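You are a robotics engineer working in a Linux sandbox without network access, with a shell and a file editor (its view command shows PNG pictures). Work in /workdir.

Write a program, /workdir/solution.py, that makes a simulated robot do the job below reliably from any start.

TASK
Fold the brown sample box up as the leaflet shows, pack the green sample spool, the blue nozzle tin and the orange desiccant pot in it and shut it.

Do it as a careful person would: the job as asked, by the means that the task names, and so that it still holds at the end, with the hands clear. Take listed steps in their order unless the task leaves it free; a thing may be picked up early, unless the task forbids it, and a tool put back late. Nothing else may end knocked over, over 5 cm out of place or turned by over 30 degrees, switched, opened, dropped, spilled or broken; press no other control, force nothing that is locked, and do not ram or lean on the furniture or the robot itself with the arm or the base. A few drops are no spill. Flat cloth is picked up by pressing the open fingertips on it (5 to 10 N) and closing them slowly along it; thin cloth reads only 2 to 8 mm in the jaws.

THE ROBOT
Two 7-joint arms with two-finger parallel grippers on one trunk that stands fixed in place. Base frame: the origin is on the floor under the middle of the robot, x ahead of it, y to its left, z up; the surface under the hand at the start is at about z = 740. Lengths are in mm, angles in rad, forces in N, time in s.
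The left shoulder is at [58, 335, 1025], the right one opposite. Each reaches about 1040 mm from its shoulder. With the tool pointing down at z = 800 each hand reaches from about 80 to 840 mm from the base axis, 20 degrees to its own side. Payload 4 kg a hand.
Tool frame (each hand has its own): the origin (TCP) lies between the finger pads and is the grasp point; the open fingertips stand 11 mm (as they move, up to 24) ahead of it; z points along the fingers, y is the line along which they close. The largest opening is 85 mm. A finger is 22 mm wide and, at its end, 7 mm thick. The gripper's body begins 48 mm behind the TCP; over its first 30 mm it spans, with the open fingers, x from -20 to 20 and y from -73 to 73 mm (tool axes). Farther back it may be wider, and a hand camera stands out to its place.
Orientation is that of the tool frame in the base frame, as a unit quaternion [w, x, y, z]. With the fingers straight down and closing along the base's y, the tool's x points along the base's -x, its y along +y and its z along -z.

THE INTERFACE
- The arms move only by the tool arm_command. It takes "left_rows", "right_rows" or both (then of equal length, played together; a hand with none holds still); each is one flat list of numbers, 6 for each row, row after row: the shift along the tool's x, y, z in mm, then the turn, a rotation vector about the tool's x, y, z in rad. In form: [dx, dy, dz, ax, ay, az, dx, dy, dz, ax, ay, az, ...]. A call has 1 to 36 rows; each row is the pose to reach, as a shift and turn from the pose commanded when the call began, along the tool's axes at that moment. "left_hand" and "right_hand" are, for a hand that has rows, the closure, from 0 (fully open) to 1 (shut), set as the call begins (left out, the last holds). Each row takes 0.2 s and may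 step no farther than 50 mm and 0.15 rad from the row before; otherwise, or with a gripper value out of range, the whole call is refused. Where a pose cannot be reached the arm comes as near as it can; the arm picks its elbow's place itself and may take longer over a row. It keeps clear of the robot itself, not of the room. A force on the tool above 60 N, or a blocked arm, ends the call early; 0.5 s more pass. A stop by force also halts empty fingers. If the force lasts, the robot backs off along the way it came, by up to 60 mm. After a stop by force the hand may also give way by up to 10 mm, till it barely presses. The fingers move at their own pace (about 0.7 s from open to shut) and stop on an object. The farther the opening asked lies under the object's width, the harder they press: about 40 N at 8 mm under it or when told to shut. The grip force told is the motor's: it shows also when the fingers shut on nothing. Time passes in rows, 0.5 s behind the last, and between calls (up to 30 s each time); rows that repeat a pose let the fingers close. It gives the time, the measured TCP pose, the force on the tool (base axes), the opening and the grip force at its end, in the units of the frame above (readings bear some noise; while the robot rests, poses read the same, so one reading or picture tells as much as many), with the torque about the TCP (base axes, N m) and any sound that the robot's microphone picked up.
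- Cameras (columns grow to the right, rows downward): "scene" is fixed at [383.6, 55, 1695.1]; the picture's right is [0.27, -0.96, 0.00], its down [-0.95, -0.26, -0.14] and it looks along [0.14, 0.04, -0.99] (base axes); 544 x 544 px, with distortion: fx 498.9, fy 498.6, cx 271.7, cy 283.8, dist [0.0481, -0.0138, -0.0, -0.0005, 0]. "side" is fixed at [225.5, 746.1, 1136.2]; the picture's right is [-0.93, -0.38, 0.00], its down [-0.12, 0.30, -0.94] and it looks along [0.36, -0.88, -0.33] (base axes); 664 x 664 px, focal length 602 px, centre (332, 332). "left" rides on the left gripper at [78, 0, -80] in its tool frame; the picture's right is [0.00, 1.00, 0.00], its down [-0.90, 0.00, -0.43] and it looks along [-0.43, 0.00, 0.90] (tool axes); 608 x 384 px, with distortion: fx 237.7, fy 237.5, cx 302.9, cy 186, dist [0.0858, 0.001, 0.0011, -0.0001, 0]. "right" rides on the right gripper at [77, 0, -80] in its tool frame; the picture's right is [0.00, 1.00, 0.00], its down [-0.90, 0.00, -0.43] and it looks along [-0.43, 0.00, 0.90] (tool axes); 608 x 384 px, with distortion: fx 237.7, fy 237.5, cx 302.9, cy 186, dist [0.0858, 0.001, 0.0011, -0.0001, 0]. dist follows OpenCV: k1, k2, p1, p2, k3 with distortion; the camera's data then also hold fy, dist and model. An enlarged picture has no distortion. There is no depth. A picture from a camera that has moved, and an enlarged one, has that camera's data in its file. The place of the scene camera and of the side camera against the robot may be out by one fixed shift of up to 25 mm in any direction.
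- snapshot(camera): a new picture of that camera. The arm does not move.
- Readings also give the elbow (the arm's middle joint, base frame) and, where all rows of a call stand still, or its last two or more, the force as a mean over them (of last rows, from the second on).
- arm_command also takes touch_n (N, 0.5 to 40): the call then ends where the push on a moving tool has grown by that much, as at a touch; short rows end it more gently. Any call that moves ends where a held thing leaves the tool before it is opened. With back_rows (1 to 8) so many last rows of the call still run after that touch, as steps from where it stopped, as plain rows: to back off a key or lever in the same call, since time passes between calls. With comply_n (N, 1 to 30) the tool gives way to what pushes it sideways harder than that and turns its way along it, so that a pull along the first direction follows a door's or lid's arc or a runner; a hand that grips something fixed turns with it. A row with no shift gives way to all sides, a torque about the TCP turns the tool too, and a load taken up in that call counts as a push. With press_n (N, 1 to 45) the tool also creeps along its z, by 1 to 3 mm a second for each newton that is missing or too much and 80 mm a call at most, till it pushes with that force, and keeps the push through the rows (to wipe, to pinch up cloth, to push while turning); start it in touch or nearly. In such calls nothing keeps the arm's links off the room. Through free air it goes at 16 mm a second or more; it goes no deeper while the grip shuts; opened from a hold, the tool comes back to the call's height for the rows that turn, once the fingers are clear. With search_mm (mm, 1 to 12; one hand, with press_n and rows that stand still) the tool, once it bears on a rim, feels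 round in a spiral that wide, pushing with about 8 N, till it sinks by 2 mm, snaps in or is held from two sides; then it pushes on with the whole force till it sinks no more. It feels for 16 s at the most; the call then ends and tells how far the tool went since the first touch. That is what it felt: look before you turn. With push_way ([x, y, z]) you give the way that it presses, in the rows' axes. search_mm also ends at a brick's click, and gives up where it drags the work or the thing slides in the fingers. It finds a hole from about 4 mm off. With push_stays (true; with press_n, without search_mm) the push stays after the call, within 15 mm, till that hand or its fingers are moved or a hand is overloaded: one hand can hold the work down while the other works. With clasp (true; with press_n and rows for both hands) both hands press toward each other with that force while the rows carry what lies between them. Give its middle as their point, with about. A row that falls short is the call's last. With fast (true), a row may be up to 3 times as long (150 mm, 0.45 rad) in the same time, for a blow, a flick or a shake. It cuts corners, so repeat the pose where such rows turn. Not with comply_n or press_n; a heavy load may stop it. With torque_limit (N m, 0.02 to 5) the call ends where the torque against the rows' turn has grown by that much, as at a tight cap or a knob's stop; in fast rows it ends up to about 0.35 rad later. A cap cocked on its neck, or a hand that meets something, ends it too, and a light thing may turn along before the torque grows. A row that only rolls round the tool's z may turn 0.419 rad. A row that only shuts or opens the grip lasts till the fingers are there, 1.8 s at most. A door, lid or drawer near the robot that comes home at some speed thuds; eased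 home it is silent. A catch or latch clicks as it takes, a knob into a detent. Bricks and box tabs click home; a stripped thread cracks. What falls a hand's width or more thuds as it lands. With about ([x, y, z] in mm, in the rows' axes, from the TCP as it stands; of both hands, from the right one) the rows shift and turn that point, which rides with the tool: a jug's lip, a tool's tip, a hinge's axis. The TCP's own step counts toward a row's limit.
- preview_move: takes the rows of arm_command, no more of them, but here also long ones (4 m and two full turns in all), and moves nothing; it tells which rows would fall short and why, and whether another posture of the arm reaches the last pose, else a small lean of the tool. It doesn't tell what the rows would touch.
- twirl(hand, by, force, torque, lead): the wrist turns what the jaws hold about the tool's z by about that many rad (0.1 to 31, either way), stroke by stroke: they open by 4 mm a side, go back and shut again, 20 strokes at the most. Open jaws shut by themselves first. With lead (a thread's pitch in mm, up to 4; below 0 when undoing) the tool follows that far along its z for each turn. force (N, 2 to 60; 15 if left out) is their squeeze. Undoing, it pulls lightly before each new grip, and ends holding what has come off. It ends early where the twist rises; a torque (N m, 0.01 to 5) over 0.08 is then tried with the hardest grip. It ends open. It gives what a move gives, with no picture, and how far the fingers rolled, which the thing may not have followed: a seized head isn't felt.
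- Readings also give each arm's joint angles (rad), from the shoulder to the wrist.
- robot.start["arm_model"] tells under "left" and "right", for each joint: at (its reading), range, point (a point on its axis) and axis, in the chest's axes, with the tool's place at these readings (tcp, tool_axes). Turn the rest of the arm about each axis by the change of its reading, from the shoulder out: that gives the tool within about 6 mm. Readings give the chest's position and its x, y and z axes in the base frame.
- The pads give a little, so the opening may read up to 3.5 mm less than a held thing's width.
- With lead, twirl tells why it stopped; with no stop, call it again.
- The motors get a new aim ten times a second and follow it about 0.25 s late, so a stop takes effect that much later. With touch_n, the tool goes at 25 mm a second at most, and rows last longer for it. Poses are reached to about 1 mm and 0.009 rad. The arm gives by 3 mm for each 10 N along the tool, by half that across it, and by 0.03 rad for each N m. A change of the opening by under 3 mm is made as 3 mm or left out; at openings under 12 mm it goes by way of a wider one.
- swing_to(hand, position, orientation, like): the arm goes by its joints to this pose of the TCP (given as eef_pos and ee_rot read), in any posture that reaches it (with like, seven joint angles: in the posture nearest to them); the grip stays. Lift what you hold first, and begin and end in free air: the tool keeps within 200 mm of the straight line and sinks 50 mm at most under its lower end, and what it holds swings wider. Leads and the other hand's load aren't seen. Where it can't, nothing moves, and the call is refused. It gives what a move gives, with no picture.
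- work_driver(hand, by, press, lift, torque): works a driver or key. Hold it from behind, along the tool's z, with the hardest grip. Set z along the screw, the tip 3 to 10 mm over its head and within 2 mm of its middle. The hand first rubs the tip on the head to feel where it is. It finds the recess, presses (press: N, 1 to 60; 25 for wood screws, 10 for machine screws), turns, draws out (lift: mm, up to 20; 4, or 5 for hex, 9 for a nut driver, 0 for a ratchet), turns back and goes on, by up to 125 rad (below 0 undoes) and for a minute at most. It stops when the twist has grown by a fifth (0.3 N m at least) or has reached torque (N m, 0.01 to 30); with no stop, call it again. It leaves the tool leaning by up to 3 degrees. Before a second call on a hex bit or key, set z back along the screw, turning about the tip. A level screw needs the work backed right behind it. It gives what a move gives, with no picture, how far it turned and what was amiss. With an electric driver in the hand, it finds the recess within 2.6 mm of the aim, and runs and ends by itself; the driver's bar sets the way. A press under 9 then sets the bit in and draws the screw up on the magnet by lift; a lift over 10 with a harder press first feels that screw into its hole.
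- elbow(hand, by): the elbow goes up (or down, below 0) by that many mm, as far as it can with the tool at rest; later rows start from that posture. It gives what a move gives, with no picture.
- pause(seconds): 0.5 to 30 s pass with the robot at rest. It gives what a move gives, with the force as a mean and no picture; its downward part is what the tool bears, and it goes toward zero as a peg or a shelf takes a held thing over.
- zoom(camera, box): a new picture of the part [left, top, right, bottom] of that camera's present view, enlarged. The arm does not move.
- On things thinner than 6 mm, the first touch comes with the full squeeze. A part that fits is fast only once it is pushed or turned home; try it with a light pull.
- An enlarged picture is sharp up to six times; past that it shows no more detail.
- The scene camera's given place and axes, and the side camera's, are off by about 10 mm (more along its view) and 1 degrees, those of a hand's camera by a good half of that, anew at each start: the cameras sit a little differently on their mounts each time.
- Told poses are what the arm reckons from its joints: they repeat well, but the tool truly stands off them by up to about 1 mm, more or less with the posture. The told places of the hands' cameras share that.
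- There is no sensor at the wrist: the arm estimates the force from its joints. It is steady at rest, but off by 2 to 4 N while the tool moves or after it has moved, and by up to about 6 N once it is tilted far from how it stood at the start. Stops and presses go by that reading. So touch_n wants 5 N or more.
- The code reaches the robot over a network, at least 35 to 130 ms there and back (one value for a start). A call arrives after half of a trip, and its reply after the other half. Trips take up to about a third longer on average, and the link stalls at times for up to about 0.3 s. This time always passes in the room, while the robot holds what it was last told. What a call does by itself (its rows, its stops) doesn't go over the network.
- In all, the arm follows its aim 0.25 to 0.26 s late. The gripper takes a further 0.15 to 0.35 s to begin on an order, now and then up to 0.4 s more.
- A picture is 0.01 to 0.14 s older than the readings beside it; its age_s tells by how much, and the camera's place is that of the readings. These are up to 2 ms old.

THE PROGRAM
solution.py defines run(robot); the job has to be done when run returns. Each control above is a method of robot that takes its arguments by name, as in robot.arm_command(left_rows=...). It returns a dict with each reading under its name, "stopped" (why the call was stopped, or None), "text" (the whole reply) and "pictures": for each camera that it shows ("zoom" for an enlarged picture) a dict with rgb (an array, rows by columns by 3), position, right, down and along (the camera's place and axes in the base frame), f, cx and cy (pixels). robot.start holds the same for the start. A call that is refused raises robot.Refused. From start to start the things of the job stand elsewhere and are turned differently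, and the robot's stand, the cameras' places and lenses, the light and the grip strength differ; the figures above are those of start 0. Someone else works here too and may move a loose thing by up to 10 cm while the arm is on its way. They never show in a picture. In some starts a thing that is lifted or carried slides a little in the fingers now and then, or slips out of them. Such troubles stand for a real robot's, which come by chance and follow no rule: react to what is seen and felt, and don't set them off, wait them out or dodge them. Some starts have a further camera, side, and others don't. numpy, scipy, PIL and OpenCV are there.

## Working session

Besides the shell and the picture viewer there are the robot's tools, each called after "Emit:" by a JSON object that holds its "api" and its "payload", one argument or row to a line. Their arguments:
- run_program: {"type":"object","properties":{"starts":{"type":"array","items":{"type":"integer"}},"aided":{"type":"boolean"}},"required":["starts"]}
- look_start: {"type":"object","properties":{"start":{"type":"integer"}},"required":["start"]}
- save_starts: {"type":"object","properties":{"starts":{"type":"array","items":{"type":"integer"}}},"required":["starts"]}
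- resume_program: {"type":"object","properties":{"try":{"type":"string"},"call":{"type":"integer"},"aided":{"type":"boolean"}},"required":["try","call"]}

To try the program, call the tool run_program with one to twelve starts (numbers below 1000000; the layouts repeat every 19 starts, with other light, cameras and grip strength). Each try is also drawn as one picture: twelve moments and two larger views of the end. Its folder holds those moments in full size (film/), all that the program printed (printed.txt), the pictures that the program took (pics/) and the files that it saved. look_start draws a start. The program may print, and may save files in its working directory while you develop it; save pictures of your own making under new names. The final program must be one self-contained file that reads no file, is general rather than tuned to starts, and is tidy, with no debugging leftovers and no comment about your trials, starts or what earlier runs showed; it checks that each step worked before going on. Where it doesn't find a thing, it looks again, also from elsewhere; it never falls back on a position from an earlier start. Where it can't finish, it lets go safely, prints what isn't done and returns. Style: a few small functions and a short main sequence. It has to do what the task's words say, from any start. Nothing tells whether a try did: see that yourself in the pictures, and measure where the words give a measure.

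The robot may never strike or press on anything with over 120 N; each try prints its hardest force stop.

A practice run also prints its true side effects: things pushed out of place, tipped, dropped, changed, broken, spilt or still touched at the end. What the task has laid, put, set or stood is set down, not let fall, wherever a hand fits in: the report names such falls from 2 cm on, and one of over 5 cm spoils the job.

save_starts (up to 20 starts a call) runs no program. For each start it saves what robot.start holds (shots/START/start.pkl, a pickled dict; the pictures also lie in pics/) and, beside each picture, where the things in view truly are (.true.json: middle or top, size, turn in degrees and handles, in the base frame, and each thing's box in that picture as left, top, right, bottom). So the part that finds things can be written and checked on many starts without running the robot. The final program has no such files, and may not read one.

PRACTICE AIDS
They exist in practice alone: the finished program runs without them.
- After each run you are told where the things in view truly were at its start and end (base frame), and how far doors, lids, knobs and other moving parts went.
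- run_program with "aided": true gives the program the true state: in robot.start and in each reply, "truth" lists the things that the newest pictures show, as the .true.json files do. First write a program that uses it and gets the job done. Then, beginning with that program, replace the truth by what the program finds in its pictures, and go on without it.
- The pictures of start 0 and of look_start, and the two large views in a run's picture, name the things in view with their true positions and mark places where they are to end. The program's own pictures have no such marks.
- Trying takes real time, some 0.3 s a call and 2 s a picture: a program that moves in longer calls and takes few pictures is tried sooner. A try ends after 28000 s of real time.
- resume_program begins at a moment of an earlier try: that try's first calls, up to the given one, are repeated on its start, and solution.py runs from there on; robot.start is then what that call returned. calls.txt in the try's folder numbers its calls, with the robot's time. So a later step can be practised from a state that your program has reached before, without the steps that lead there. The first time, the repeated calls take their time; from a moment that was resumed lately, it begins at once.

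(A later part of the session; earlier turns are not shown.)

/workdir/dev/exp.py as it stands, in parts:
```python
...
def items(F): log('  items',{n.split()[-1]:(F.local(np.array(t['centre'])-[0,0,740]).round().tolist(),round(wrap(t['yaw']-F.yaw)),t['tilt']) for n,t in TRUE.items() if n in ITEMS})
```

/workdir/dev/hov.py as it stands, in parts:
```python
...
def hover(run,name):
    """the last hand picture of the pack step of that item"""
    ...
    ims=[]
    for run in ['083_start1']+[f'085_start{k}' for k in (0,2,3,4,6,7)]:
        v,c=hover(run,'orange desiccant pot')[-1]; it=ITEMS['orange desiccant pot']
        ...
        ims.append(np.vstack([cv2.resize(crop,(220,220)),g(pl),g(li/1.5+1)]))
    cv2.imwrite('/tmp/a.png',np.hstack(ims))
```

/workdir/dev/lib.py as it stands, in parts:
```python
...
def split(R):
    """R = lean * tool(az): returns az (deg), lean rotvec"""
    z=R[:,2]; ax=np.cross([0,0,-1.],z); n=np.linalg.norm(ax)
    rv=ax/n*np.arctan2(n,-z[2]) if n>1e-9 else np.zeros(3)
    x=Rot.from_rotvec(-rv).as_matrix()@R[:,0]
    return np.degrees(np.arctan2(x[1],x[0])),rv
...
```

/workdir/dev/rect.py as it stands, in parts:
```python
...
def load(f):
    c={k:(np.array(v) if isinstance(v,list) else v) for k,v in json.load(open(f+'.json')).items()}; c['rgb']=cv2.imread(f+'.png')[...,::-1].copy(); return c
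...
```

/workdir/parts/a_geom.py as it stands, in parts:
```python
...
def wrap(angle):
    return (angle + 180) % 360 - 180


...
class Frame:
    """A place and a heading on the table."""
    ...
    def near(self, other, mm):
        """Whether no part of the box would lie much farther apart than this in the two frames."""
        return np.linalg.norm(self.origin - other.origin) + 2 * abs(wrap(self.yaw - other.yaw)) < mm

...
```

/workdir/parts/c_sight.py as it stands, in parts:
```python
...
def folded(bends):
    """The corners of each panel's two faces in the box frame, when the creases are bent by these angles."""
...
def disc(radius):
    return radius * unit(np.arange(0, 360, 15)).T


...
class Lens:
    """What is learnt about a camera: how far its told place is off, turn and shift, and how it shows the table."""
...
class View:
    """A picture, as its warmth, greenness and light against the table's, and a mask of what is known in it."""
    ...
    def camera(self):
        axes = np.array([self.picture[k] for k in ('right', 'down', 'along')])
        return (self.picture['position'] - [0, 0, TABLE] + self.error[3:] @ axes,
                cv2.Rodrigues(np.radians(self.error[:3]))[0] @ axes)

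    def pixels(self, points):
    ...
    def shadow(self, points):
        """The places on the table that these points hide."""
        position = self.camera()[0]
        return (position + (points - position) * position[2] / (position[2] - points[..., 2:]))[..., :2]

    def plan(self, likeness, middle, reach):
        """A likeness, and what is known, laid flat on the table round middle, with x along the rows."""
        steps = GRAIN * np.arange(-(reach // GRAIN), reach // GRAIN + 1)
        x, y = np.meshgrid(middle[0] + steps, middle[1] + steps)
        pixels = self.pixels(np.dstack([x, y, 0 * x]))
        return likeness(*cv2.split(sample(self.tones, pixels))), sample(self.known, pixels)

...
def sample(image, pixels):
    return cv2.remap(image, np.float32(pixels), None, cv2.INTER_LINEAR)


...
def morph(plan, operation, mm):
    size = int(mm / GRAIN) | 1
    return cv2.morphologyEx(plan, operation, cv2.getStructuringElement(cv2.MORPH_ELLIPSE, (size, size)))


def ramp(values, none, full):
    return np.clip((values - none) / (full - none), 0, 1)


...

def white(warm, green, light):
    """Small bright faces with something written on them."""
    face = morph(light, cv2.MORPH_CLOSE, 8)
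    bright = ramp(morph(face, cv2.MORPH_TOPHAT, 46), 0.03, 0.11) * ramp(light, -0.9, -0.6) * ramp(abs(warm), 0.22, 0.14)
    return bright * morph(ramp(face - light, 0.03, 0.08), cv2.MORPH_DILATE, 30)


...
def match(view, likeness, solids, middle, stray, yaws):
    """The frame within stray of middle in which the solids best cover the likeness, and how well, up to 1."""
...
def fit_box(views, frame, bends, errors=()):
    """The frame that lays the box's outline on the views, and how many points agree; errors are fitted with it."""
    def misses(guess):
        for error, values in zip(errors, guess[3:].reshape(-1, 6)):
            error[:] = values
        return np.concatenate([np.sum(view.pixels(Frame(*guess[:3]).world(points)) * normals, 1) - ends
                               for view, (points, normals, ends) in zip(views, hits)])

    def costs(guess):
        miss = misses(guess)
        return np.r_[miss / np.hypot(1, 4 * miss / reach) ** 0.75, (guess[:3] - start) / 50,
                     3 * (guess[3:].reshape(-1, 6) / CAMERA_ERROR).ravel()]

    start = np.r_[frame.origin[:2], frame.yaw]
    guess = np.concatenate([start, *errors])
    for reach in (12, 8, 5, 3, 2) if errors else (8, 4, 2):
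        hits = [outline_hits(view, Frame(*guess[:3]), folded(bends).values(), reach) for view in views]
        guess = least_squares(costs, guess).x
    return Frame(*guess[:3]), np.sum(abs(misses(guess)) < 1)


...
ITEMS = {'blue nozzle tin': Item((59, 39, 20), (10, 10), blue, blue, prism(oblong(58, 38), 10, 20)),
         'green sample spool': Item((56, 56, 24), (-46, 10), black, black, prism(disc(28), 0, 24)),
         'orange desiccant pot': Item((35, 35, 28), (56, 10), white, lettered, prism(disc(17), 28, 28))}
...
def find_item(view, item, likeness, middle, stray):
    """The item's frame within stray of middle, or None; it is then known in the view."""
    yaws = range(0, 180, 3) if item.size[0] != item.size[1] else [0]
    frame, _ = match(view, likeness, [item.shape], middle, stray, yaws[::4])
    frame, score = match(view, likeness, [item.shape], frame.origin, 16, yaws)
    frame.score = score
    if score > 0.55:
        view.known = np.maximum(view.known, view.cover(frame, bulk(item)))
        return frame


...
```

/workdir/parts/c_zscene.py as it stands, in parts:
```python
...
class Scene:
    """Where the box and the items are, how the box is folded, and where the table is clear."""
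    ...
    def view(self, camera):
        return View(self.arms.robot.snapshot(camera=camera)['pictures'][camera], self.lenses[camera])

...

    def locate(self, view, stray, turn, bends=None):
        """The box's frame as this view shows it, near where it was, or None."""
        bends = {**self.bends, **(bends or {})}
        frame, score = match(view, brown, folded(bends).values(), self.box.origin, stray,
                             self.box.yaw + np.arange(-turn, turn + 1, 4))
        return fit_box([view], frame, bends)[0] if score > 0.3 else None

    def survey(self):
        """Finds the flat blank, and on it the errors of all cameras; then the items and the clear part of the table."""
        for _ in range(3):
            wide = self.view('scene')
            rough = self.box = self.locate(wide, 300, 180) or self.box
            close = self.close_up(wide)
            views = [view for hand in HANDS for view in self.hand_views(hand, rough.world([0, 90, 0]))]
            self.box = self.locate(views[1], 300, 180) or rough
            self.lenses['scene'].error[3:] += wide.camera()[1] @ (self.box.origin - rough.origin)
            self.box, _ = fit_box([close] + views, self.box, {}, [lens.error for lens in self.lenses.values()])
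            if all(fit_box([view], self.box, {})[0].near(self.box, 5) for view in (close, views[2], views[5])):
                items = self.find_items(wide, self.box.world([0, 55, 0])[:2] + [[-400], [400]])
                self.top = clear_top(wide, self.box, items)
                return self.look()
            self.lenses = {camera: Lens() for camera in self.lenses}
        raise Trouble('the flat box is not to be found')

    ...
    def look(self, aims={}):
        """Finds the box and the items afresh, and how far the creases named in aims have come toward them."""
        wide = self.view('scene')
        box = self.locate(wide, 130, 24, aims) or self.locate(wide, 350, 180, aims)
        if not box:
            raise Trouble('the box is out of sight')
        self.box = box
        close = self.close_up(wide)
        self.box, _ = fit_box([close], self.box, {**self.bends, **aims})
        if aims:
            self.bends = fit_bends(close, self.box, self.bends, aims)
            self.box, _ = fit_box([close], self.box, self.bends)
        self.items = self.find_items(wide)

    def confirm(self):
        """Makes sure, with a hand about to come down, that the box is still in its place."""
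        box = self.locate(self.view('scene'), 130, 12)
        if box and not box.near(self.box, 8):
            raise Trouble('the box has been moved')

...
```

```bash
cd /workdir/dev && cat looks.py && cat > hov2.py <<'P'
from hov import *
name='green sample spool'; it=ITEMS[name]
runs=['083_start1','083_start24']+[f'085_start{k}' for k in (0,2,3,4,6,7)]+[f'088_start{k}' for k in range(8,14)]
cases=[]
for run in runs:
    H=hover(run,name)
    if H: cases.append((run,*H[-1]))
def dark(warm,green,light):
    return morph(ramp(light,-1.0,-1.35),cv2.MORPH_CLOSE,18)
ims=[]
for run,v,c in cases:
    mid=np.r_[v.shadow(c+[0,0,24]),0]
    li,_=v.plan(lambda a,b,c:c,mid,60)
    ring=c+np.c_[disc(20),[24]*24]; t=sample(v.tones,v.pixels(ring)[None])[0]
    out=c+np.c_[disc(42),[0]*24]; t2=sample(v.tones,v.pixels(out)[None])[0]
    r=[match(v,l,[it.shape],c,14,[0]) for l in (black,dark)]
    print(run,np.percentile(t[:,2],[10,50,90]).round(2),'around',np.percentile(t2[:,2],[10,50,90]).round(2),[(round(s,2),(f.origin-c)[:2].round(1).tolist()) for f,s in r])
    u=v.pixels(c+[0,0,24]).astype(int); rgb=np.pad(v.picture['rgb'],[(100,100),(100,100),(0,0)]); crop=rgb[u[1]:u[1]+200,u[0]:u[0]+200,::-1]
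    g=lambda a:cv2.resize(np.uint8(np.clip(a,0,1)*255)[...,None].repeat(3,2),(130,130),interpolation=0)
    ims.append(np.vstack([cv2.resize(crop,(130,130)),g(v.plan(dark,mid,60)[0]),g(li/2.5+1)]))
cv2.imwrite('/tmp/a.png',np.hstack(ims))
P
python3 hov2.py
```

```text
from exp import *
import glob
def unpack(p): return {**p,'rgb':cv2.imdecode(p['rgb'],1)}
def loadlook(f):
    d=pickle.load(open(f,'rb')); a=d['after']; L=Lens(); L.error,L.white=a['lenses']['scene']
    return d,View(unpack(d['wide']),L),View(unpack(d['close']),L)
083_start1 [-1.6 -1.4 -0.3] around [-1.6 -0.4  0.1] [(0.81, [2.0, 0.0]), (0.86, [0.0, 0.0])]
083_start24 [-0.3 -0.2  0.1] around [-0.3 -0.2  0.2] [(0.0, [2.0, 12.0]), (0.0, [12.0, 12.0])]
085_start0 [-1.5 -1.4  0.1] around [-1.4 -0.3  0.1] [(0.63, [2.0, 0.0]), (0.78, [2.0, 0.0])]
085_start2 [-1.7 -1.6  0.3] around [-1.3 -0.4  0.2] [(0.78, [-2.0, 2.0]), (0.81, [-2.0, 0.0])]
085_start3 [-1.7 -1.6 -0.2] around [-1.6 -0.5 -0. ] [(0.76, [0.0, 0.0]), (0.88, [-2.0, -2.0])]
085_start4 [-1.6 -1.5 -0.2] around [-0.6 -0.4  0.1] [(0.81, [4.0, -6.0]), (0.8, [4.0, -8.0])]
085_start6 [-1.5 -1.3 -0.2] around [-1.2 -0.5 -0.2] [(0.74, [2.0, 2.0]), (0.85, [2.0, 0.0])]
085_start7 [-1.5 -1.3 -0.4] around [-1.2 -0.5 -0.1] [(0.72, [2.0, 4.0]), (0.86, [2.0, 4.0])]
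088_start8 [-1.9 -1.8 -0.6] around [-1.4 -0.8 -0.5] [(0.35, [10.0, 10.0]), (0.8, [4.0, -2.0])]
088_start9 [-1.8 -1.6 -0.1] around [-1.  -0.5 -0.1] [(0.56, [4.0, 0.0]), (0.89, [4.0, 0.0])]
088_start10 [-1.7 -1.6 -0.4] around [-1.3 -0.5 -0.1] [(0.81, [0.0, -2.0]), (0.88, [0.0, -2.0])]
088_start11 [-1.2 -1.2  0.2] around [-1.2 -0.   0.3] [(0.73, [2.0, 0.0]), (0.52, [0.0, -2.0])]
088_start12 [-1.7 -1.6 -0.1] around [-1.6 -0.5 -0.2] [(0.46, [-6.0, 2.0]), (0.86, [0.0, 2.0])]
```

View /tmp/a.png

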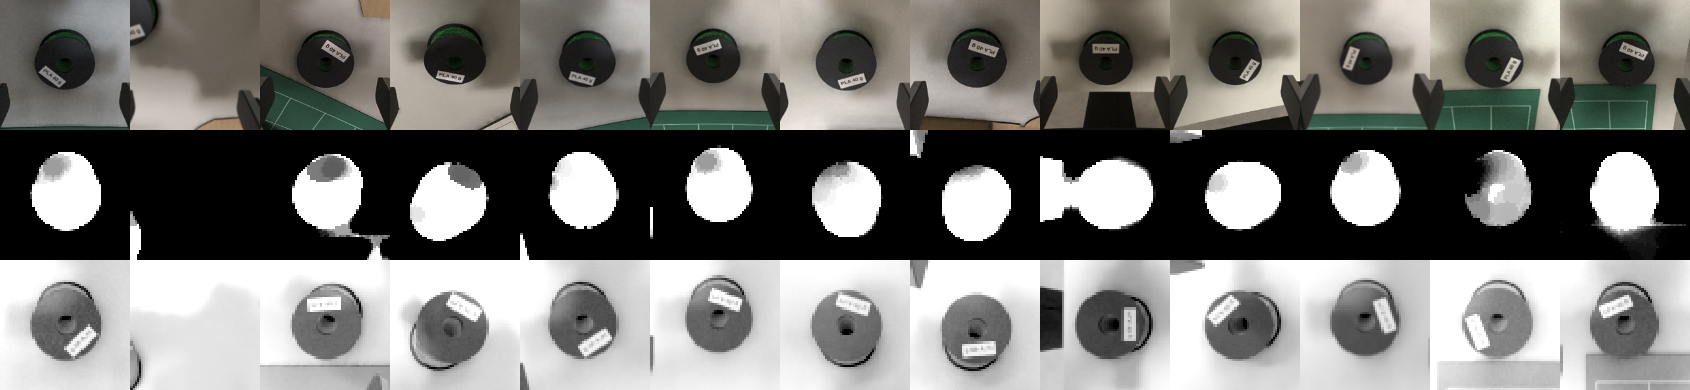

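```bash
cd /workdir/dev && python3 - <<'P'
import re
s=open('hov2.py').read()
s=s.replace("return morph(ramp(light,-1.0,-1.35),cv2.MORPH_CLOSE,18)","return morph(ramp(np.percentile(light,70)-light,0.7,1.0),cv2.MORPH_CLOSE,18)")
open('hov2.py','w').write(s)
P
python3 hov2.py | cut -d'[' -f1,4-
```

```text
083_start1 [(0.81, [2.0, 0.0]), (0.92, [0.0, 0.0])]
083_start24 [(0.0, [2.0, 12.0]), (0.0, [2.0, 12.0])]
085_start0 [(0.63, [2.0, 0.0]), (0.8, [0.0, 2.0])]
085_start2 [(0.78, [-2.0, 2.0]), (0.84, [-4.0, 4.0])]
085_start3 [(0.76, [0.0, 0.0]), (0.9, [-2.0, -2.0])]
085_start4 [(0.81, [4.0, -6.0]), (0.86, [2.0, -6.0])]
085_start6 [(0.74, [2.0, 2.0]), (0.92, [2.0, 0.0])]
085_start7 [(0.72, [2.0, 4.0]), (0.92, [2.0, 4.0])]
088_start8 [(0.35, [10.0, 10.0]), (0.8, [4.0, -2.0])]
088_start9 [(0.56, [4.0, 0.0]), (0.87, [4.0, 0.0])]
088_start10 [(0.81, [0.0, -2.0]), (0.91, [0.0, -2.0])]
088_start11 [(0.73, [2.0, 0.0]), (0.77, [2.0, 0.0])]
088_start12 [(0.46, [-6.0, 2.0]), (0.76, [0.0, 2.0])]
```

```bash
cd /workdir && grep -h -A1 -E '^Pack' runs/08[5-8]*/log.txt | grep -v '^--' | paste - - | sed -E 's/ +/ /g' | cut -c1-150 | grep -v None | head -50; grep -h '   at' runs/08[5-8]*/log.txt | tr '\n' ' ' | sed -E 's/ +/ /g'
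```

```text
Pack blue nozzle tin right 3 39	 hover (0.89, array([ 4., -2.])) [4.1 0.1]
Pack green sample spool left 3 56	 hover (0.63, array([2., 0.])) [1.1 0.1]
Pack orange desiccant pot right 4 35	 hover (0.88, array([2., 2.])) [0.1 3.1]
Pack blue nozzle tin right 3 39	 hover (0.89, array([2., 2.])) [0.2 2. ]
Pack green sample spool left 9 56	 hover (0.72, array([0., 2.])) [-1.8 3. ]
Pack blue nozzle tin right 3 39	 hover (0.88, array([ 4., -2.])) [1.8 0.4]
Pack green sample spool left 3 56	 hover (0.77, array([0., 0.])) [-0.2 -0.6]
Pack orange desiccant pot right 4 35	 hover (0.75, array([2., 2.])) [-1.2 4.4]
Pack blue nozzle tin right 4 39	 hover (0.91, array([-2., -2.])) [-0.1 -0.8]
Pack green sample spool left 3 56	 hover (0.8, array([ 4., -2.])) [ 3.9 -3.8]
Pack blue nozzle tin right 3 39	 hover (0.91, array([-2., -2.])) [-2.7 -0.9]
Pack green sample spool left 4 56	 hover (0.75, array([2., 2.])) [1.3 1.1]
Pack orange desiccant pot right 3 35	 hover (0.64, array([-2., 0.])) [-0.7 1.1]
Pack blue nozzle tin right 3 39	 hover (0.9, array([ 2., -2.])) [1.7 0.1]
Pack green sample spool left 4 56	 hover (0.7, array([0., 2.])) [0.7 3.1]
Pack orange desiccant pot right 3 35	 hover (0.72, array([-2., 0.])) [-2.3 1.1]
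Pack blue nozzle tin right 4 39	 hover (0.92, array([-2., -2.])) [-1.3 -2.2]
Pack green sample spool left 3 56	 hover (0.79, array([2., 0.])) [ 1.7 -1.2]
Pack orange desiccant pot right 3 35	 hover (0.76, array([-2., 0.])) [-1.3 0.8]
Pack blue nozzle tin right 3 39	 hover (0.91, array([-2., 0.])) [-1.6 1.1]
Pack green sample spool left 3 56	 hover (0.8, array([ 2., -2.])) [ 2.4 -0.9]
Pack orange desiccant pot right 3 35	 hover (0.89, array([-2., 0.])) [-3.6 1.1]
Pack blue nozzle tin right 3 39	 hover (0.91, array([ 2., -4.])) [-0.5 -1. ]
Pack blue nozzle tin left 3 39	 hover (0.9, array([ 4., -4.])) [ 4.5 -3.8]
Pack blue nozzle tin left 3 39	 hover (0.89, array([ 2., -4.])) [ 2.5 -3.8]
Pack blue nozzle tin left 3 39	 hover (0.9, array([ 4., -4.])) [ 3.5 -2.8]
Pack blue nozzle tin left 3 39	 hover (0.89, array([ 4., -4.])) [ 3.5 -2.8]
Pack blue nozzle tin left 3 39	 hover (0.9, array([ 2., -4.])) [ 2.5 -2.8]
Pack blue nozzle tin left 3 39	 hover (0.89, array([ 2., -4.])) [ 2.5 -3.8]
Pack blue nozzle tin left 4 39	 hover (0.9, array([ 2., -4.])) [ 1.5 -2.8]
Pack blue nozzle tin left 4 39	 hover (0.89, array([ 2., -4.])) [ 2.5 -2.8]
Pack blue nozzle tin left 4 39	 hover (0.89, array([ 2., -4.])) [ 2.5 -3.8]
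Pack blue nozzle tin left 4 39	 hover (0.89, array([ 2., -4.])) [ 1.5 -3.8]
Pack blue nozzle tin right 4 39	 hover (0.87, array([ 0., -2.])) [1.5 0.6]
Pack blue nozzle tin left 4 59	 hover (0.89, array([-2., 0.])) [0.4 2. ]
Pack green sample spool left 2 56	 hover (0.55, array([2., 0.])) [ 2.4 -0. ]
Pack orange desiccant pot left 3 35	 hover (0.85, array([ 0., -2.])) [ 2.4 -1. ]
 at [10.8 3.5 13. ] at [-46.5 8. 15. ] at [56.9 8.1 17. ] at [ 9.8 8.6 13. ] at [-42.2 9. 15. ] at [183. 170.2 14. ] at [183. 170.2 14. ] at [183. 170.2 14. ] at [183. 170.2 14. ] at [183. 170.2 14. ] at [183. 170.2 14. ] at [183. 170.2 14. ] at [183. 170.2 14. ] at [ 9.4 6.4 13. ] at [-45.6 9.7 15. ] at [57.5 8.2 17. ] at [11.6 9.9 13. ] at [-46. 8.9 15. ] at [163.4 227.4 14. ] at [163.4 227.4 14. ] at [163.4 227.4 14. ] at [163.4 227.4 14. ] at [163.4 227.4 14. ] at [163.4 227.4 14. ] at [163.4 227.4 14. ] at [163.4 227.4 14. ] at [ 9.5 13.7 13. ] at [-43.7 8.5 15. ] at [54.4 10.1 17. ] at [10.2 7.7 13. ] at [-44. 10.2 15. ] at [54.9 9.5 17. ] at [10.3 8.6 13. ] at [-44.7 9.6 15. ] at [59.3 8.9 17. ] at [ 7.5 9.6 13. ] at [-47.6 8.5 15. ] at [56.2 7.8 17. ] at [10.3 8.9 13. ] at [-250.7 -72.1 12. ] at [-250.7 -72.1 12. ] at [-250.7 -72.1 12. ] at [-250.7 -72.1 12. ] at [-250.7 -72.1 12. ] at [-250.7 -72.1 12. ] at [-250.7 -72.1 12. ] at [-250.7 -72.1 12. ] at [-250.7 -72.1 12. ] at [-177.1 52.1 10. ] at [-178.1 53.1 10. ] at [-178.1 53.1 10. ] at [-178.1 54.1 10. ] at [-179.1 54.1 10. ] at [-180.1 55.2 10. ] at [-180. 56.2 10. ] at [-181. 56.2 10. ] at [-181. 57.2 10. ] at [-183. 58.2 10. ] at [ 8.7 9.3 13. ] at [-191.5 -16.7 12. ] at [-191.5 -16.7 12. ] at [-191.5 -16.7 12. ] at [-191.5 -16.7 12. ] at [-191.5 -16.7 12. ] at [-191.5 -16.7 12. ] at [-191.5 -16.7 12. ] at [-191.5 -16.7 12. ] at [-191.5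 -16.7 12. ] at [11.1 10.4 13. ] at [-195.7 134.2 12. ] at [-195.7 134.2 12. ] at [-195.7 134.2 12. ] at [-195.7 134.2 12. ] at [-46.1 9.8 15. ] at [53.8 10. 17. ] 
```

```bash
cd /workdir && ls runs/088_start13/pics | head -30; head -30 runs/088_start13/calls.txt | cut -c1-120; ls runs/088_start13/*.pkl | head -3; cat runs/088_start13/pics/$(ls runs/088_start13/pics | grep json | sed -n 20p)
```

```text
000_left.json
000_left.png
000_right.json
000_right.png
000_scene.json
000_scene.png
000_side.json
000_side.png
003_scene.json
003_scene.png
004_zoom.json
004_zoom.png
006_left.json
006_left.png
009_left.json
009_left.png
013_left.json
013_left.png
017_right.json
017_right.png
019_right.json
019_right.png
023_right.json
023_right.png
025_scene.json
025_scene.png
026_zoom.json
026_zoom.png
049_scene.json
049_scene.png
1 2.2 s arm_command
2 4.6 s arm_command
3 4.8 s snapshot
4 5.7 s zoom
5 8.2 s arm_command
6 8.4 s snapshot
7 10.2 s arm_command
8 10.6 s snapshot
9 15.5 s arm_command
10 17.0 s arm_command
11 17.1 s snapshot
12 19.9 s arm_command
13 23.2 s arm_command
14 23.3 s snapshot
15 25.1 s arm_command
16 25.3 s snapshot
17 30.1 s arm_command
18 31.6 s arm_command
19 31.7 s snapshot
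20 35.0 s arm_command
21 37.6 s snapshot
22 37.9 s zoom
23 38.3 s preview_move
24 40.7 s preview_move
25 43.1 s preview_move
26 45.8 s preview_move
27 48.4 s preview_move
28 50.9 s preview_move
29 52.8 s preview_move
30 55.0 s preview_move
runs/088_start13/look022.pkl
runs/088_start13/look046.pkl
runs/088_start13/look067.pkl
{"position": [466.2, 65.1, 1718.6], "right": [-0.3546, -0.935, 0.0], "down": [-0.9319, 0.3534, -0.0818], "along": [0.0765, -0.029, -0.9967], "f": 986.4, "cx": 307.4, "cy": 176.3, "age_s": 0.122}
```

```bash
cd /workdir/dev && cat > ev_confirm.py <<'P'
from looks import *
import json,sys
from multiprocessing import Pool
def cases(run):
    looks=sorted(glob.glob(f'{run}/look*.pkl')); fs=sorted(glob.glob(f'{run}/pics/*.json'))
    fs=[f for f in fs if not f.split('/')[-1].startswith('000')]
    k=-2; out=[]
    for f,g in zip(fs,fs[1:]+['']):
        if f.endswith('scene.json'):
            if g.endswith('zoom.json'): k+=1
            elif 0<=k<len(looks): out.append((f,looks[k]))
    return out
def ev(c):
    f,l=c; a=pickle.load(open(l,'rb'))['after']
    p=json.load(open(f)); p={k:(np.array(v) if isinstance(v,list) else v) for k,v in p.items()}
    p['rgb']=cv2.imread(f[:-4]+'png')[...,::-1]; L=Lens(); L.error,L.white=a['lenses']['scene']; v=View(p,L)
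    box=Frame(*a['box']); panels=folded(a['bends']).values(); r=[]
    for sh in ([0,0,0],[12,0,0],[0,-12,0],[30,30,0]):
        o=box.origin+sh
        here=match(v,brown,panels,o,4,[box.yaw])[1]; best=match(v,brown,panels,o,130,box.yaw+np.arange(-12,13,4))[1]
        r.append(best-here)
        if not any(sh): r.append(here)
    return f[len('/workdir/runs/'):],r
if __name__=='__main__':
    C=[c for run in sorted(glob.glob('/workdir/runs/08[58]_*')) for c in cases(run)]
    R=Pool(8).map(ev,C); A=np.array([r for _,r in R]); print(len(A))
    print(np.percentile(A,[0,5,25,50,75,95,100],axis=0).round(2))
    for f,r in sorted(R,key=lambda x:-x[1][0])[:12]: print(f,np.round(r,2).tolist())
P
time python3 ev_confirm.py; nproc
```

```text
153
[[0.  0.  0.  0.  0.1]
 [0.  0.4 0.1 0.  0.2]
 [0.  0.5 0.1 0.1 0.3]
 [0.  0.7 0.1 0.1 0.5]
 [0.  0.8 0.2 0.2 0.5]
 [0.  0.9 0.2 0.3 0.6]
 [0.2 0.9 0.3 0.3 0.7]]
088_start11/pics/253_scene.json [0.18, 0.02, 0.23, 0.16, 0.28]
088_start11/pics/338_scene.json [0.14, 0.53, 0.32, 0.2, 0.56]
088_start11/pics/360_scene.json [0.07, 0.47, 0.18, 0.12, 0.63]
088_start11/pics/314_scene.json [0.05, 0.5, 0.26, 0.1, 0.4]
088_start11/pics/062_scene.json [0.03, 0.49, 0.11, 0.19, 0.12]
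088_start13/pics/262_scene.json [0.02, 0.38, 0.09, 0.02, 0.49]
088_start13/pics/249_scene.json [0.02, 0.39, 0.1, 0.02, 0.49]
088_start13/pics/314_scene.json [0.02, 0.37, 0.09, 0.02, 0.48]
088_start13/pics/236_scene.json [0.02, 0.39, 0.09, 0.02, 0.49]
088_start13/pics/275_scene.json [0.02, 0.39, 0.1, 0.02, 0.49]
088_start13/pics/288_scene.json [0.02, 0.37, 0.09, 0.02, 0.48]
088_start13/pics/340_scene.json [0.01, 0.4, 0.1, 0.01, 0.49]
2
real	0m23.620s
user	0m41.750s
sys	0m3.178s
```

```bash
cd /workdir/runs && python3 -c "
import cv2,numpy as np
fs=['088_start11/pics/253_scene.png','088_start11/pics/338_scene.png','088_start11/pics/360_scene.png','088_start13/pics/262_scene.png']
cv2.imwrite('/tmp/a.png',np.hstack([cv2.resize(cv2.imread(f),(420,420)) for f in fs]))"; grep -E 'look|^[A-Z]|!' 088_start11/log.txt | sed -n 13,50p | cut -c1-170
```

```text
  look t379 #176 box [ 527.4  -16.  -107.2] err [ 0.4 -1.5 -0.2] LFE=90 fw=89~90 top=94~84 iw=23~96
Pack blue nozzle tin right 3 39
  look t399 #189 box [ 527.4  -15.9 -107.2] err [ 0.4 -1.6 -0.2] iw=85
Pack green sample spool left 3 56
  look t420 #202 box [ 527.4  -15.9 -107.2] err [ 0.4 -1.6 -0.2] 
Pack orange desiccant pot right 3 35
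  look t439 #215 box [ 527.4  -15.9 -107.2] err [ 0.4 -1.6 -0.2] 
Slide  left 3 
  look t462 #230 box [487.8 -39.8  -0.1] err [-0.2  0.2 -0.1] 
Wing  right 14 (0, 0, (0, 12)) room 29
  look t514 #256 box [487.8 -39.9  -0. ] err [-0.2  0.1 -0. ] LW=97~101
Wing  left 13 (0, 0, (0, 0)) room 28
  look t562 #278 box [488.3 -39.4   0.8] err [-0.7 -0.4 -0.2] RW=102~101
Flap  left 12 (0, 0, (0, 0)) room 26
  look t606 #299 box [490.1 -40.8   1.5] err [-0.9  0.2  0.5] F=58~59
Back  left 35 (85.5, 0) room 28
  look t649 #321 box [490.5 -43.2   1.1] err [-0.5 -1.2  0.1] bw=-0~40 LW=90
Shut  left 35 (0, 0, (0, 10)) room 20
  look t684 #338 box [489.3 -41.7   2.1] err [-0.7 -0.6  0.1] bw=41~87 lid=96~92 F=84~89 NO  tin NO pool NO  pot
  ! The box is packed and shut.
```

View /tmp/a.png

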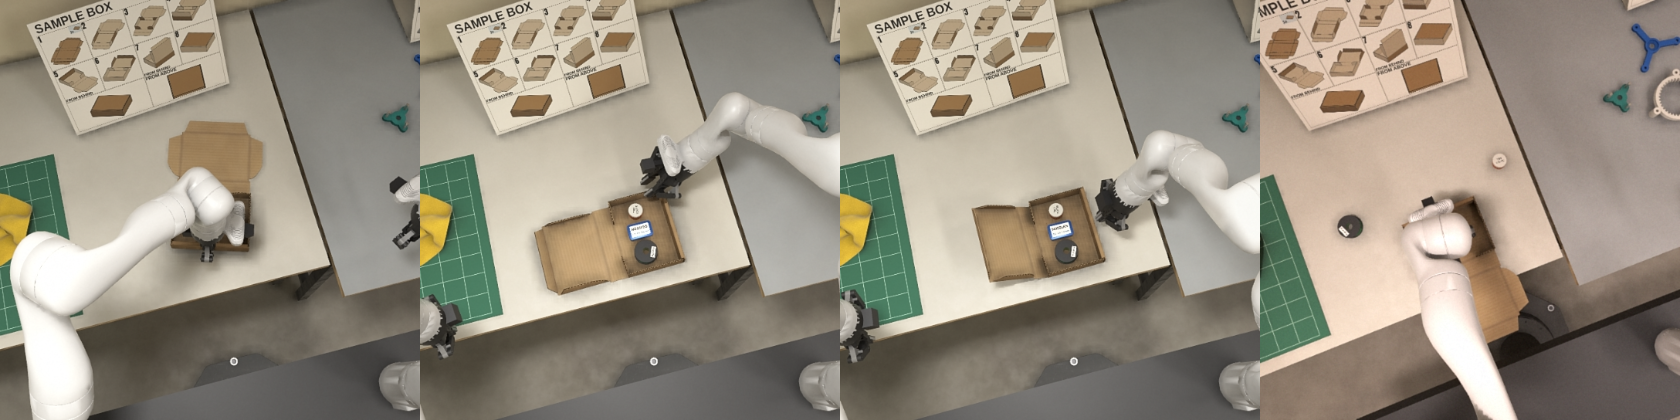

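```bash
cd /workdir/runs && for d in 08[58]_*; do echo $d $(grep -m1 look $d/log.txt | cut -c1-120); done
```

```text
085_start0 look t33 #22 box [437. 18.3 -63.3] err [-1.2 -1.6 -0.3]
085_start2 look t33 #22 box [541.1 22.9 -74.3] err [-0.5 -1.8 -0.3]
085_start3 look t33 #22 box [ 517.9 38.5 -108.9] err [ 1.2 -1.8 0.1]
085_start4 look t34 #22 box [578.9 -11.9 -98.3] err [ 1.1 -1. -0.3]
085_start6 look t35 #22 box [472.4 43.2 -88.2] err [-0.2 -0.6 -0.2]
085_start7 look t35 #22 box [600.6 -4.9 -81.6] err [-0.2 -0.3 -0.6]
088_start10 look t36 #22 box [415.8 2.8 -88. ] err [ 1.1 -1.3 0. ]
088_start11 look t68 #40 box [ 528.5 -14.9 -107. ] err [ 0.4 -1.5 0. ]
088_start12 look t34 #22 box [517.6 80.2 -94.6] err [-0. -2.4 -0.6]
088_start13 look t35 #22 box [610.5 80.3 89.6] err [-0.7 -0.5 -0.4]
088_start8 look t38 #22 box [593.5 11.6 0.3] err [-1.5 1.6 0.3]
088_start9 look t36 #22 box [507.4 125.1 -19.7] err [0.4 0.2 0.3]
```

```bash
cd /workdir/dev && ls ../runs/088_start11/pics | grep png | head -24 | tr '\n' ' '; cat > sv.py <<'P'
from looks import *
import json,sys
run=sys.argv[1]; fs=[f for f in sorted(glob.glob(f'/workdir/runs/{run}/pics/*.json')) if '/000_' not in f]
def pic(f):
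    p=json.load(open(f)); p={k:(np.array(v) if isinstance(v,list) else v) for k,v in p.items()}; p['rgb']=cv2.imread(f[:-4]+'png')[...,::-1]; return p
for rnd in range(int(sys.argv[2])):
    P=[pic(f) for f in fs[8*rnd:8*rnd+8]]; S=Scene(None); L=S.lenses
    wide=View(P[0],L['scene']); rough=S.box=S.locate(wide,300,180); close=View(P[1],L['scene'])
    views=[View(p,L[h]) for p,h in zip(P[2:],['left']*3+['right']*3)]
    fr=lambda f:f and np.r_[f.origin[:2],f.yaw].round(1)
    print('rough',fr(rough),[fr(S.locate(v,300,180)) for v in views])
    S.box=S.locate(views[1],300,180) or rough
    L['scene'].error[3:]+=wide.camera()[1]@(S.box.origin-rough.origin)
    S.box,n=fit_box([close]+views,S.box,{},[l.error for l in L.values()])
    print(fr(S.box),n,[l.error.round(1) for l in L.values()])
    print([(fr(fit_box([v],S.box,{})[0]),fit_box([v],S.box,{})[1]) for v in [close]+views])
    cv2.imwrite(f'/tmp/a{rnd}.png',np.vstack([np.hstack([cv2.resize(v.picture['rgb'][...,::-1],(456,288)) for v in views[i:i+3]]) for i in (0,3)]))
P
python3 sv.py 088_start11 2
```

```text
000_left.png 000_right.png 000_scene.png 000_side.png 003_scene.png 004_zoom.png 006_left.png 009_left.png 013_left.png 017_right.png 019_right.png 023_right.png 025_scene.png 026_zoom.png 028_left.png 031_left.png 035_left.png 039_right.png 041_right.png 045_right.png 047_scene.png 048_zoom.png 062_scene.png 083_scene.png rough [ 532.4  -38.5 -106.6] [array([ 524.7,  -19.5, -106.3]), array([ 525.3,  -22.1, -106.3]), array([ 536.6,  -10.7, -106.3]), array([ 526.2,   -9.4, -107. ]), array([ 527.9,  -10.2, -106.9]), array([ 527. ,  -17.3, -107. ])]
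[ 528.1  -14.7 -106.9] 1292 [array([ 0.3,  0.8, -0.4, -3.9,  2.6,  4.3]), array([ 0.7, -0.1, -0.6, -3. ,  1.8,  2.2]), array([ 0.3, -0.2, -0.1, -1. ,  2.2, -1. ])]
[(array([ 528.1,  -14.7, -106.9]), np.int64(248)), (array([ 528. ,  -14.7, -106.9]), np.int64(214)), (array([ 528.2,  -15.1, -106.9]), np.int64(206)), (array([ 533.5,  -17.4, -106.8]), np.int64(247)), (array([ 527.7,  -14.3, -107. ]), np.int64(130)), (array([ 528.3,  -14.6, -106.9]), np.int64(170)), (array([ 528.1,  -14.3, -106.9]), np.int64(245))]
rough [ 532.4  -38.5 -106.6] [array([ 536.1,   -8.3, -106.4]), array([ 536.5,  -10.8, -106.3]), array([ 525.1,  -22.1, -106.3]), array([ 526.7,  -17.9, -106.9]), array([ 527.3,  -17.7, -107.1]), array([ 527.8,  -10.1, -106.9])]
[ 530.5  -15.9 -107. ] 1371 [array([ 0.2,  0.8, -0.5, -3.8,  1.3,  5.2]), array([ 0.6,  0.1, -0.6, -4.2,  1.7,  2.4]), array([ 0.2, -0.3, -0.2, -4.3,  2.1, -1.2])]
[(array([ 530.5,  -15.9, -107. ]), np.int64(247)), (array([ 530.2,  -15.8, -107. ]), np.int64(137)), (array([ 530.6,  -16.4, -106.9]), np.int64(246)), (array([ 530.5,  -16.2, -107. ]), np.int64(205)), (array([ 530.3,  -15.8, -107. ]), np.int64(233)), (array([ 530.6,  -15.8, -107. ]), np.int64(245)), (array([ 526.1,  -13.4, -106.9]), np.int64(170))]
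```

```bash
cd /workdir/dev && cat > sv2.py <<'P'
from looks import *
import json,sys
from multiprocessing import Pool
def pic(f):
    p=json.load(open(f)); p={k:(np.array(v) if isinstance(v,list) else v) for k,v in p.items()}; p['rgb']=cv2.imread(f[:-4]+'png')[...,::-1]; return p
def ev(run):
    fs=[f for f in sorted(glob.glob(f'{run}/pics/*.json')) if '/000_' not in f]
    P=[pic(f) for f in fs[:8]]; S=Scene(None); L=S.lenses
    wide=View(P[0],L['scene']); rough=S.box=S.locate(wide,300,180); close=View(P[1],L['scene'])
    views=[View(p,L[h]) for p,h in zip(P[2:],['left']*3+['right']*3)]
    S.box=S.locate(views[1],300,180) or rough
    L['scene'].error[3:]+=wide.camera()[1]@(S.box.origin-rough.origin)
    S.box,n=fit_box([close]+views,S.box,{},[l.error for l in L.values()])
    out=[]
    for v in [close]+views:
        f=S.locate(v,120,8); s=match(v,brown,folded({}).values(),S.box.origin,4,[S.box.yaw])[1]
        out.append(f"{np.linalg.norm(f.origin-S.box.origin)+2*abs(wrap(f.yaw-S.box.yaw)):.1f}/{s:.2f}" if f else 'None')
    return run[-12:],n,*out
if __name__=='__main__':
    for r in Pool(2).map(ev,sorted(glob.glob('/workdir/runs/08[358]_*'))): print(*r)
P
python3 sv2.py
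```

```text
s/083_start1 1329 0.1/0.96 0.3/0.96 0.4/0.96 0.5/0.96 2.0/0.72 2.4/0.82 0.9/0.95
/083_start24 1395 0.2/0.97 42.1/0.60 0.8/0.85 0.7/0.94 0.3/0.97 0.8/0.95 1.4/0.93
s/085_start0 1223 0.2/0.96 1.7/0.60 0.6/0.86 0.4/0.95 1.5/0.94 0.5/0.95 2.5/0.92
s/085_start2 1212 0.0/0.97 0.9/0.69 0.3/0.90 0.8/0.95 2.4/0.86 1.2/0.89 1.2/0.94
s/085_start3 1166 0.1/0.96 0.1/0.94 1.2/0.95 0.4/0.95 2.9/0.55 1.3/0.79 0.8/0.93
s/085_start4 1044 0.2/0.96 1.6/0.75 1.8/0.82 2.2/0.95 47.0/0.63 2.5/0.81 2.4/0.95
s/085_start6 1349 0.1/0.97 0.4/0.91 0.7/0.94 2.2/0.96 0.4/0.95 0.4/0.95 1.0/0.96
s/085_start7 1270 0.1/0.97 53.9/0.49 0.6/0.70 0.4/0.96 1.5/0.74 0.2/0.89 0.3/0.97
/088_start10 1567 0.0/0.97 0.2/0.95 0.4/0.95 3.5/0.94 0.3/0.96 0.2/0.94 0.8/0.95
/088_start11 1292 0.1/0.96 0.2/0.92 0.5/0.96 6.2/0.95 0.7/0.66 0.3/0.86 0.4/0.96
/088_start12 1049 1.9/0.96 1.8/0.94 1.0/0.91 1.1/0.94 2.9/0.68 0.4/0.84 0.6/0.94
/088_start13 1248 0.1/0.97 0.2/0.91 0.4/0.94 1.2/0.96 0.6/0.76 0.4/0.94 0.6/0.95
s/088_start8 1247 0.1/0.96 0.4/0.90 0.4/0.95 0.2/0.95 None 2.1/0.78 0.2/0.96
s/088_start9 1497 0.1/0.97 56.3/0.48 0.2/0.97 0.5/0.97 0.5/0.86 1.0/0.97 1.0/0.91
```

```bash
cd /workdir && for d in runs/0[4-8]*; do [ -f $d/log.txt ] && awk -v d=$d '/^[A-Z]/{step=$0} /left the tool|thud/{ if (step ~ /^Pack|^Slide/) print d, step, $0}' $d/log.txt; done | cut -c1-220; grep -n -B2 -A8 'left the tool' runs/083_start24/log.txt | tail -40 | cut -c1-200; grep -A7 'Pack' runs/088_start10/log.txt | cut -c1-180
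```

```text
runs/083_start24 Pack green sample spool left 5 56    t342 #198 stopped in row 6 (left hand): the held thing left the tool; the comman
runs/083_start24 Pack green sample spool left 5 56   ! Pack: stopped in row 6 (left hand): the held thing left the tool; the commanded pose is now the measured one
19-Pack green sample spool left 5 56
20-   hover (0.92, array([0., 2.])) [-0.8  0.5]
21:   t342 #198 stopped in row 6 (left hand): the held thing left the tool; the comman
22:  ! Pack: stopped in row 6 (left hand): the held thing left the tool; the commanded pose is now the measured one
23-  look t347 #202 box [510.2 -52.9 -68.8] err [-1.3 -0.4  0.2] 
24-  NOT DONE
25-   at [-210.9  125.9   12. ]
26-Pack green sample spool left 5 56
27-   hover None None
28-  ! Pack: the green sample spool has been moved
29-  look t357 #227 box [510.3 -53.  -68.7] err [-1.2 -0.3  0.3] 
30-  NOT DONE
Pack blue nozzle tin right 4 39
   hover (0.92, array([-2., -2.])) [-1.3 -2.2]
  look t381 #182 box [449.2   0.8 -87.9] err [ 2.1 -0.8  0.1] iw=84
   at [10.3  8.6 13. ]
Pack green sample spool left 3 56
   hover (0.79, array([2., 0.])) [ 1.7 -1.2]
  look t402 #196 box [449.2   0.6 -87.9] err [ 2.4 -0.9  0.1] 
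   at [-44.7   9.6  15. ]
Pack orange desiccant pot right 3 35
   hover (0.76, array([-2.,  0.])) [-1.3  0.8]
  look t422 #209 box [449.2   1.  -88. ] err [ 2.  -0.8  0. ] 
   at [59.3  8.9 17. ]
Slide  left 3 
  look t444 #224 box [484.9 -41.4  -0.1] err [-0.1 -1.4 -0.1] 
Wing  right 14 (0, 0, (0, 12)) room 29
  look t491 #245 box [485.3 -41.4  -0.1] err [-0.7 -1.4 -0.1] LW=99~101
```

```bash
cd /workdir && cp -r parts backup/parts_ctx8 && python3 - <<'P'
def sub(f,a,b):
    s=open(f).read(); assert s.count(a)==1,(f,a,s.count(a)); open(f,'w').write(s.replace(a,b))
f='parts/c_sight.py'
sub(f,'''def white(warm''','''def dark(warm, green, light):
    return morph(ramp(np.percentile(light, 70) - light, 0.7, 1.), cv2.MORPH_CLOSE, 18)


def white(warm''')
sub(f,"(-46, 10), black, black,","(-46, 10), black, dark,")
sub(f,"    frame.score = score\n","")
f='parts/c_zscene.py'
sub(f,'''    def locate(self, view, stray, turn, bends=None):
        """The box's frame as this view shows it, near where it was, or None."""
        bends = {**self.bends, **(bends or {})}
        frame, score = match(view, brown, folded(bends).values(), self.box.origin, stray,
                             self.box.yaw + np.arange(-turn, turn + 1, 4))
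        return fit_box([view], frame, bends)[0] if score > 0.3 else None
''','''    def sighting(self, view, stray, turn=0, aims={}):
        """The frame, near the box's, in which it best covers the card in this view, and how well."""
        return match(view, brown, folded({**self.bends, **aims}).values(), self.box.origin, stray,
                     self.box.yaw + np.arange(-turn, turn + 1, 4))

    def locate(self, view, stray, turn, aims={}):
        """The box's frame as this view shows it, or None."""
        frame, score = self.sighting(view, stray, turn, aims)
        return fit_box([view], frame, {**self.bends, **aims}) if score > 0.3 else None
''')
sub(f,"self.box, _ = fit_box([close] + views","self.box = fit_box([close] + views")
sub(f,"self.box, _ = fit_box([close], self.box, {**","self.box = fit_box([close], self.box, {**")
sub(f,"self.box, _ = fit_box([close], self.box, self.bends)","self.box = fit_box([close], self.box, self.bends)")
sub(f,"if all(fit_box([view], self.box, {})[0].near(self.box, 5) for view in (close, views[2], views[5])):",
      "if all(self.sighting(view, 4)[1] > 0.75 for view in (close, views[2], views[5])):")
sub(f,'''        box = self.locate(self.view('scene'), 130, 12)
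        if box and not box.near(self.box, 8):
''','''        view = self.view('scene')
        if self.sighting(view, 130, 12)[1] > self.sighting(view, 4)[1] + 0.1:
''')
f='parts/c_sight.py'
sub(f,'''on the views, and how many points agree; errors''','''on the views; the cameras' errors''')
sub(f,"return Frame(*guess[:3]), np.sum(abs(misses(guess)) < 1)","misses(guess)\n    return Frame(*guess[:3])")
P
grep -n "fit_box" -r parts dev/*.py | cut -c1-140 | head -30
```

```text
parts/c_zscene.py:45:        return fit_box([view], frame, {**self.bends, **aims}) if score > 0.3 else None
parts/c_zscene.py:56:            self.box = fit_box([close] + views, self.box, {}, [lens.error for lens in self.lenses.values()])
parts/c_zscene.py:93:        self.box = fit_box([close], self.box, {**self.bends, **aims})
parts/c_zscene.py:96:            self.box = fit_box([close], self.box, self.bends)
parts/c_sight.py:208:def fit_box(views, frame, bends, errors=()):
dev/replay.py:14:    F,n0=fit_box([V[1]],F,{})
dev/replay.py:17:    H,n=fit_box(V[1:],G,{},[L[c].error for c in ('scene',*HANDS)])
dev/sv.py:14:    S.box,n=fit_box([close]+views,S.box,{},[l.error for l in L.values()])
dev/sv.py:16:    print([(fr(fit_box([v],S.box,{})[0]),fit_box([v],S.box,{})[1]) for v in [close]+views])
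dev/sv2.py:13:    S.box,n=fit_box([close]+views,S.box,{},[l.error for l in L.values()])
```

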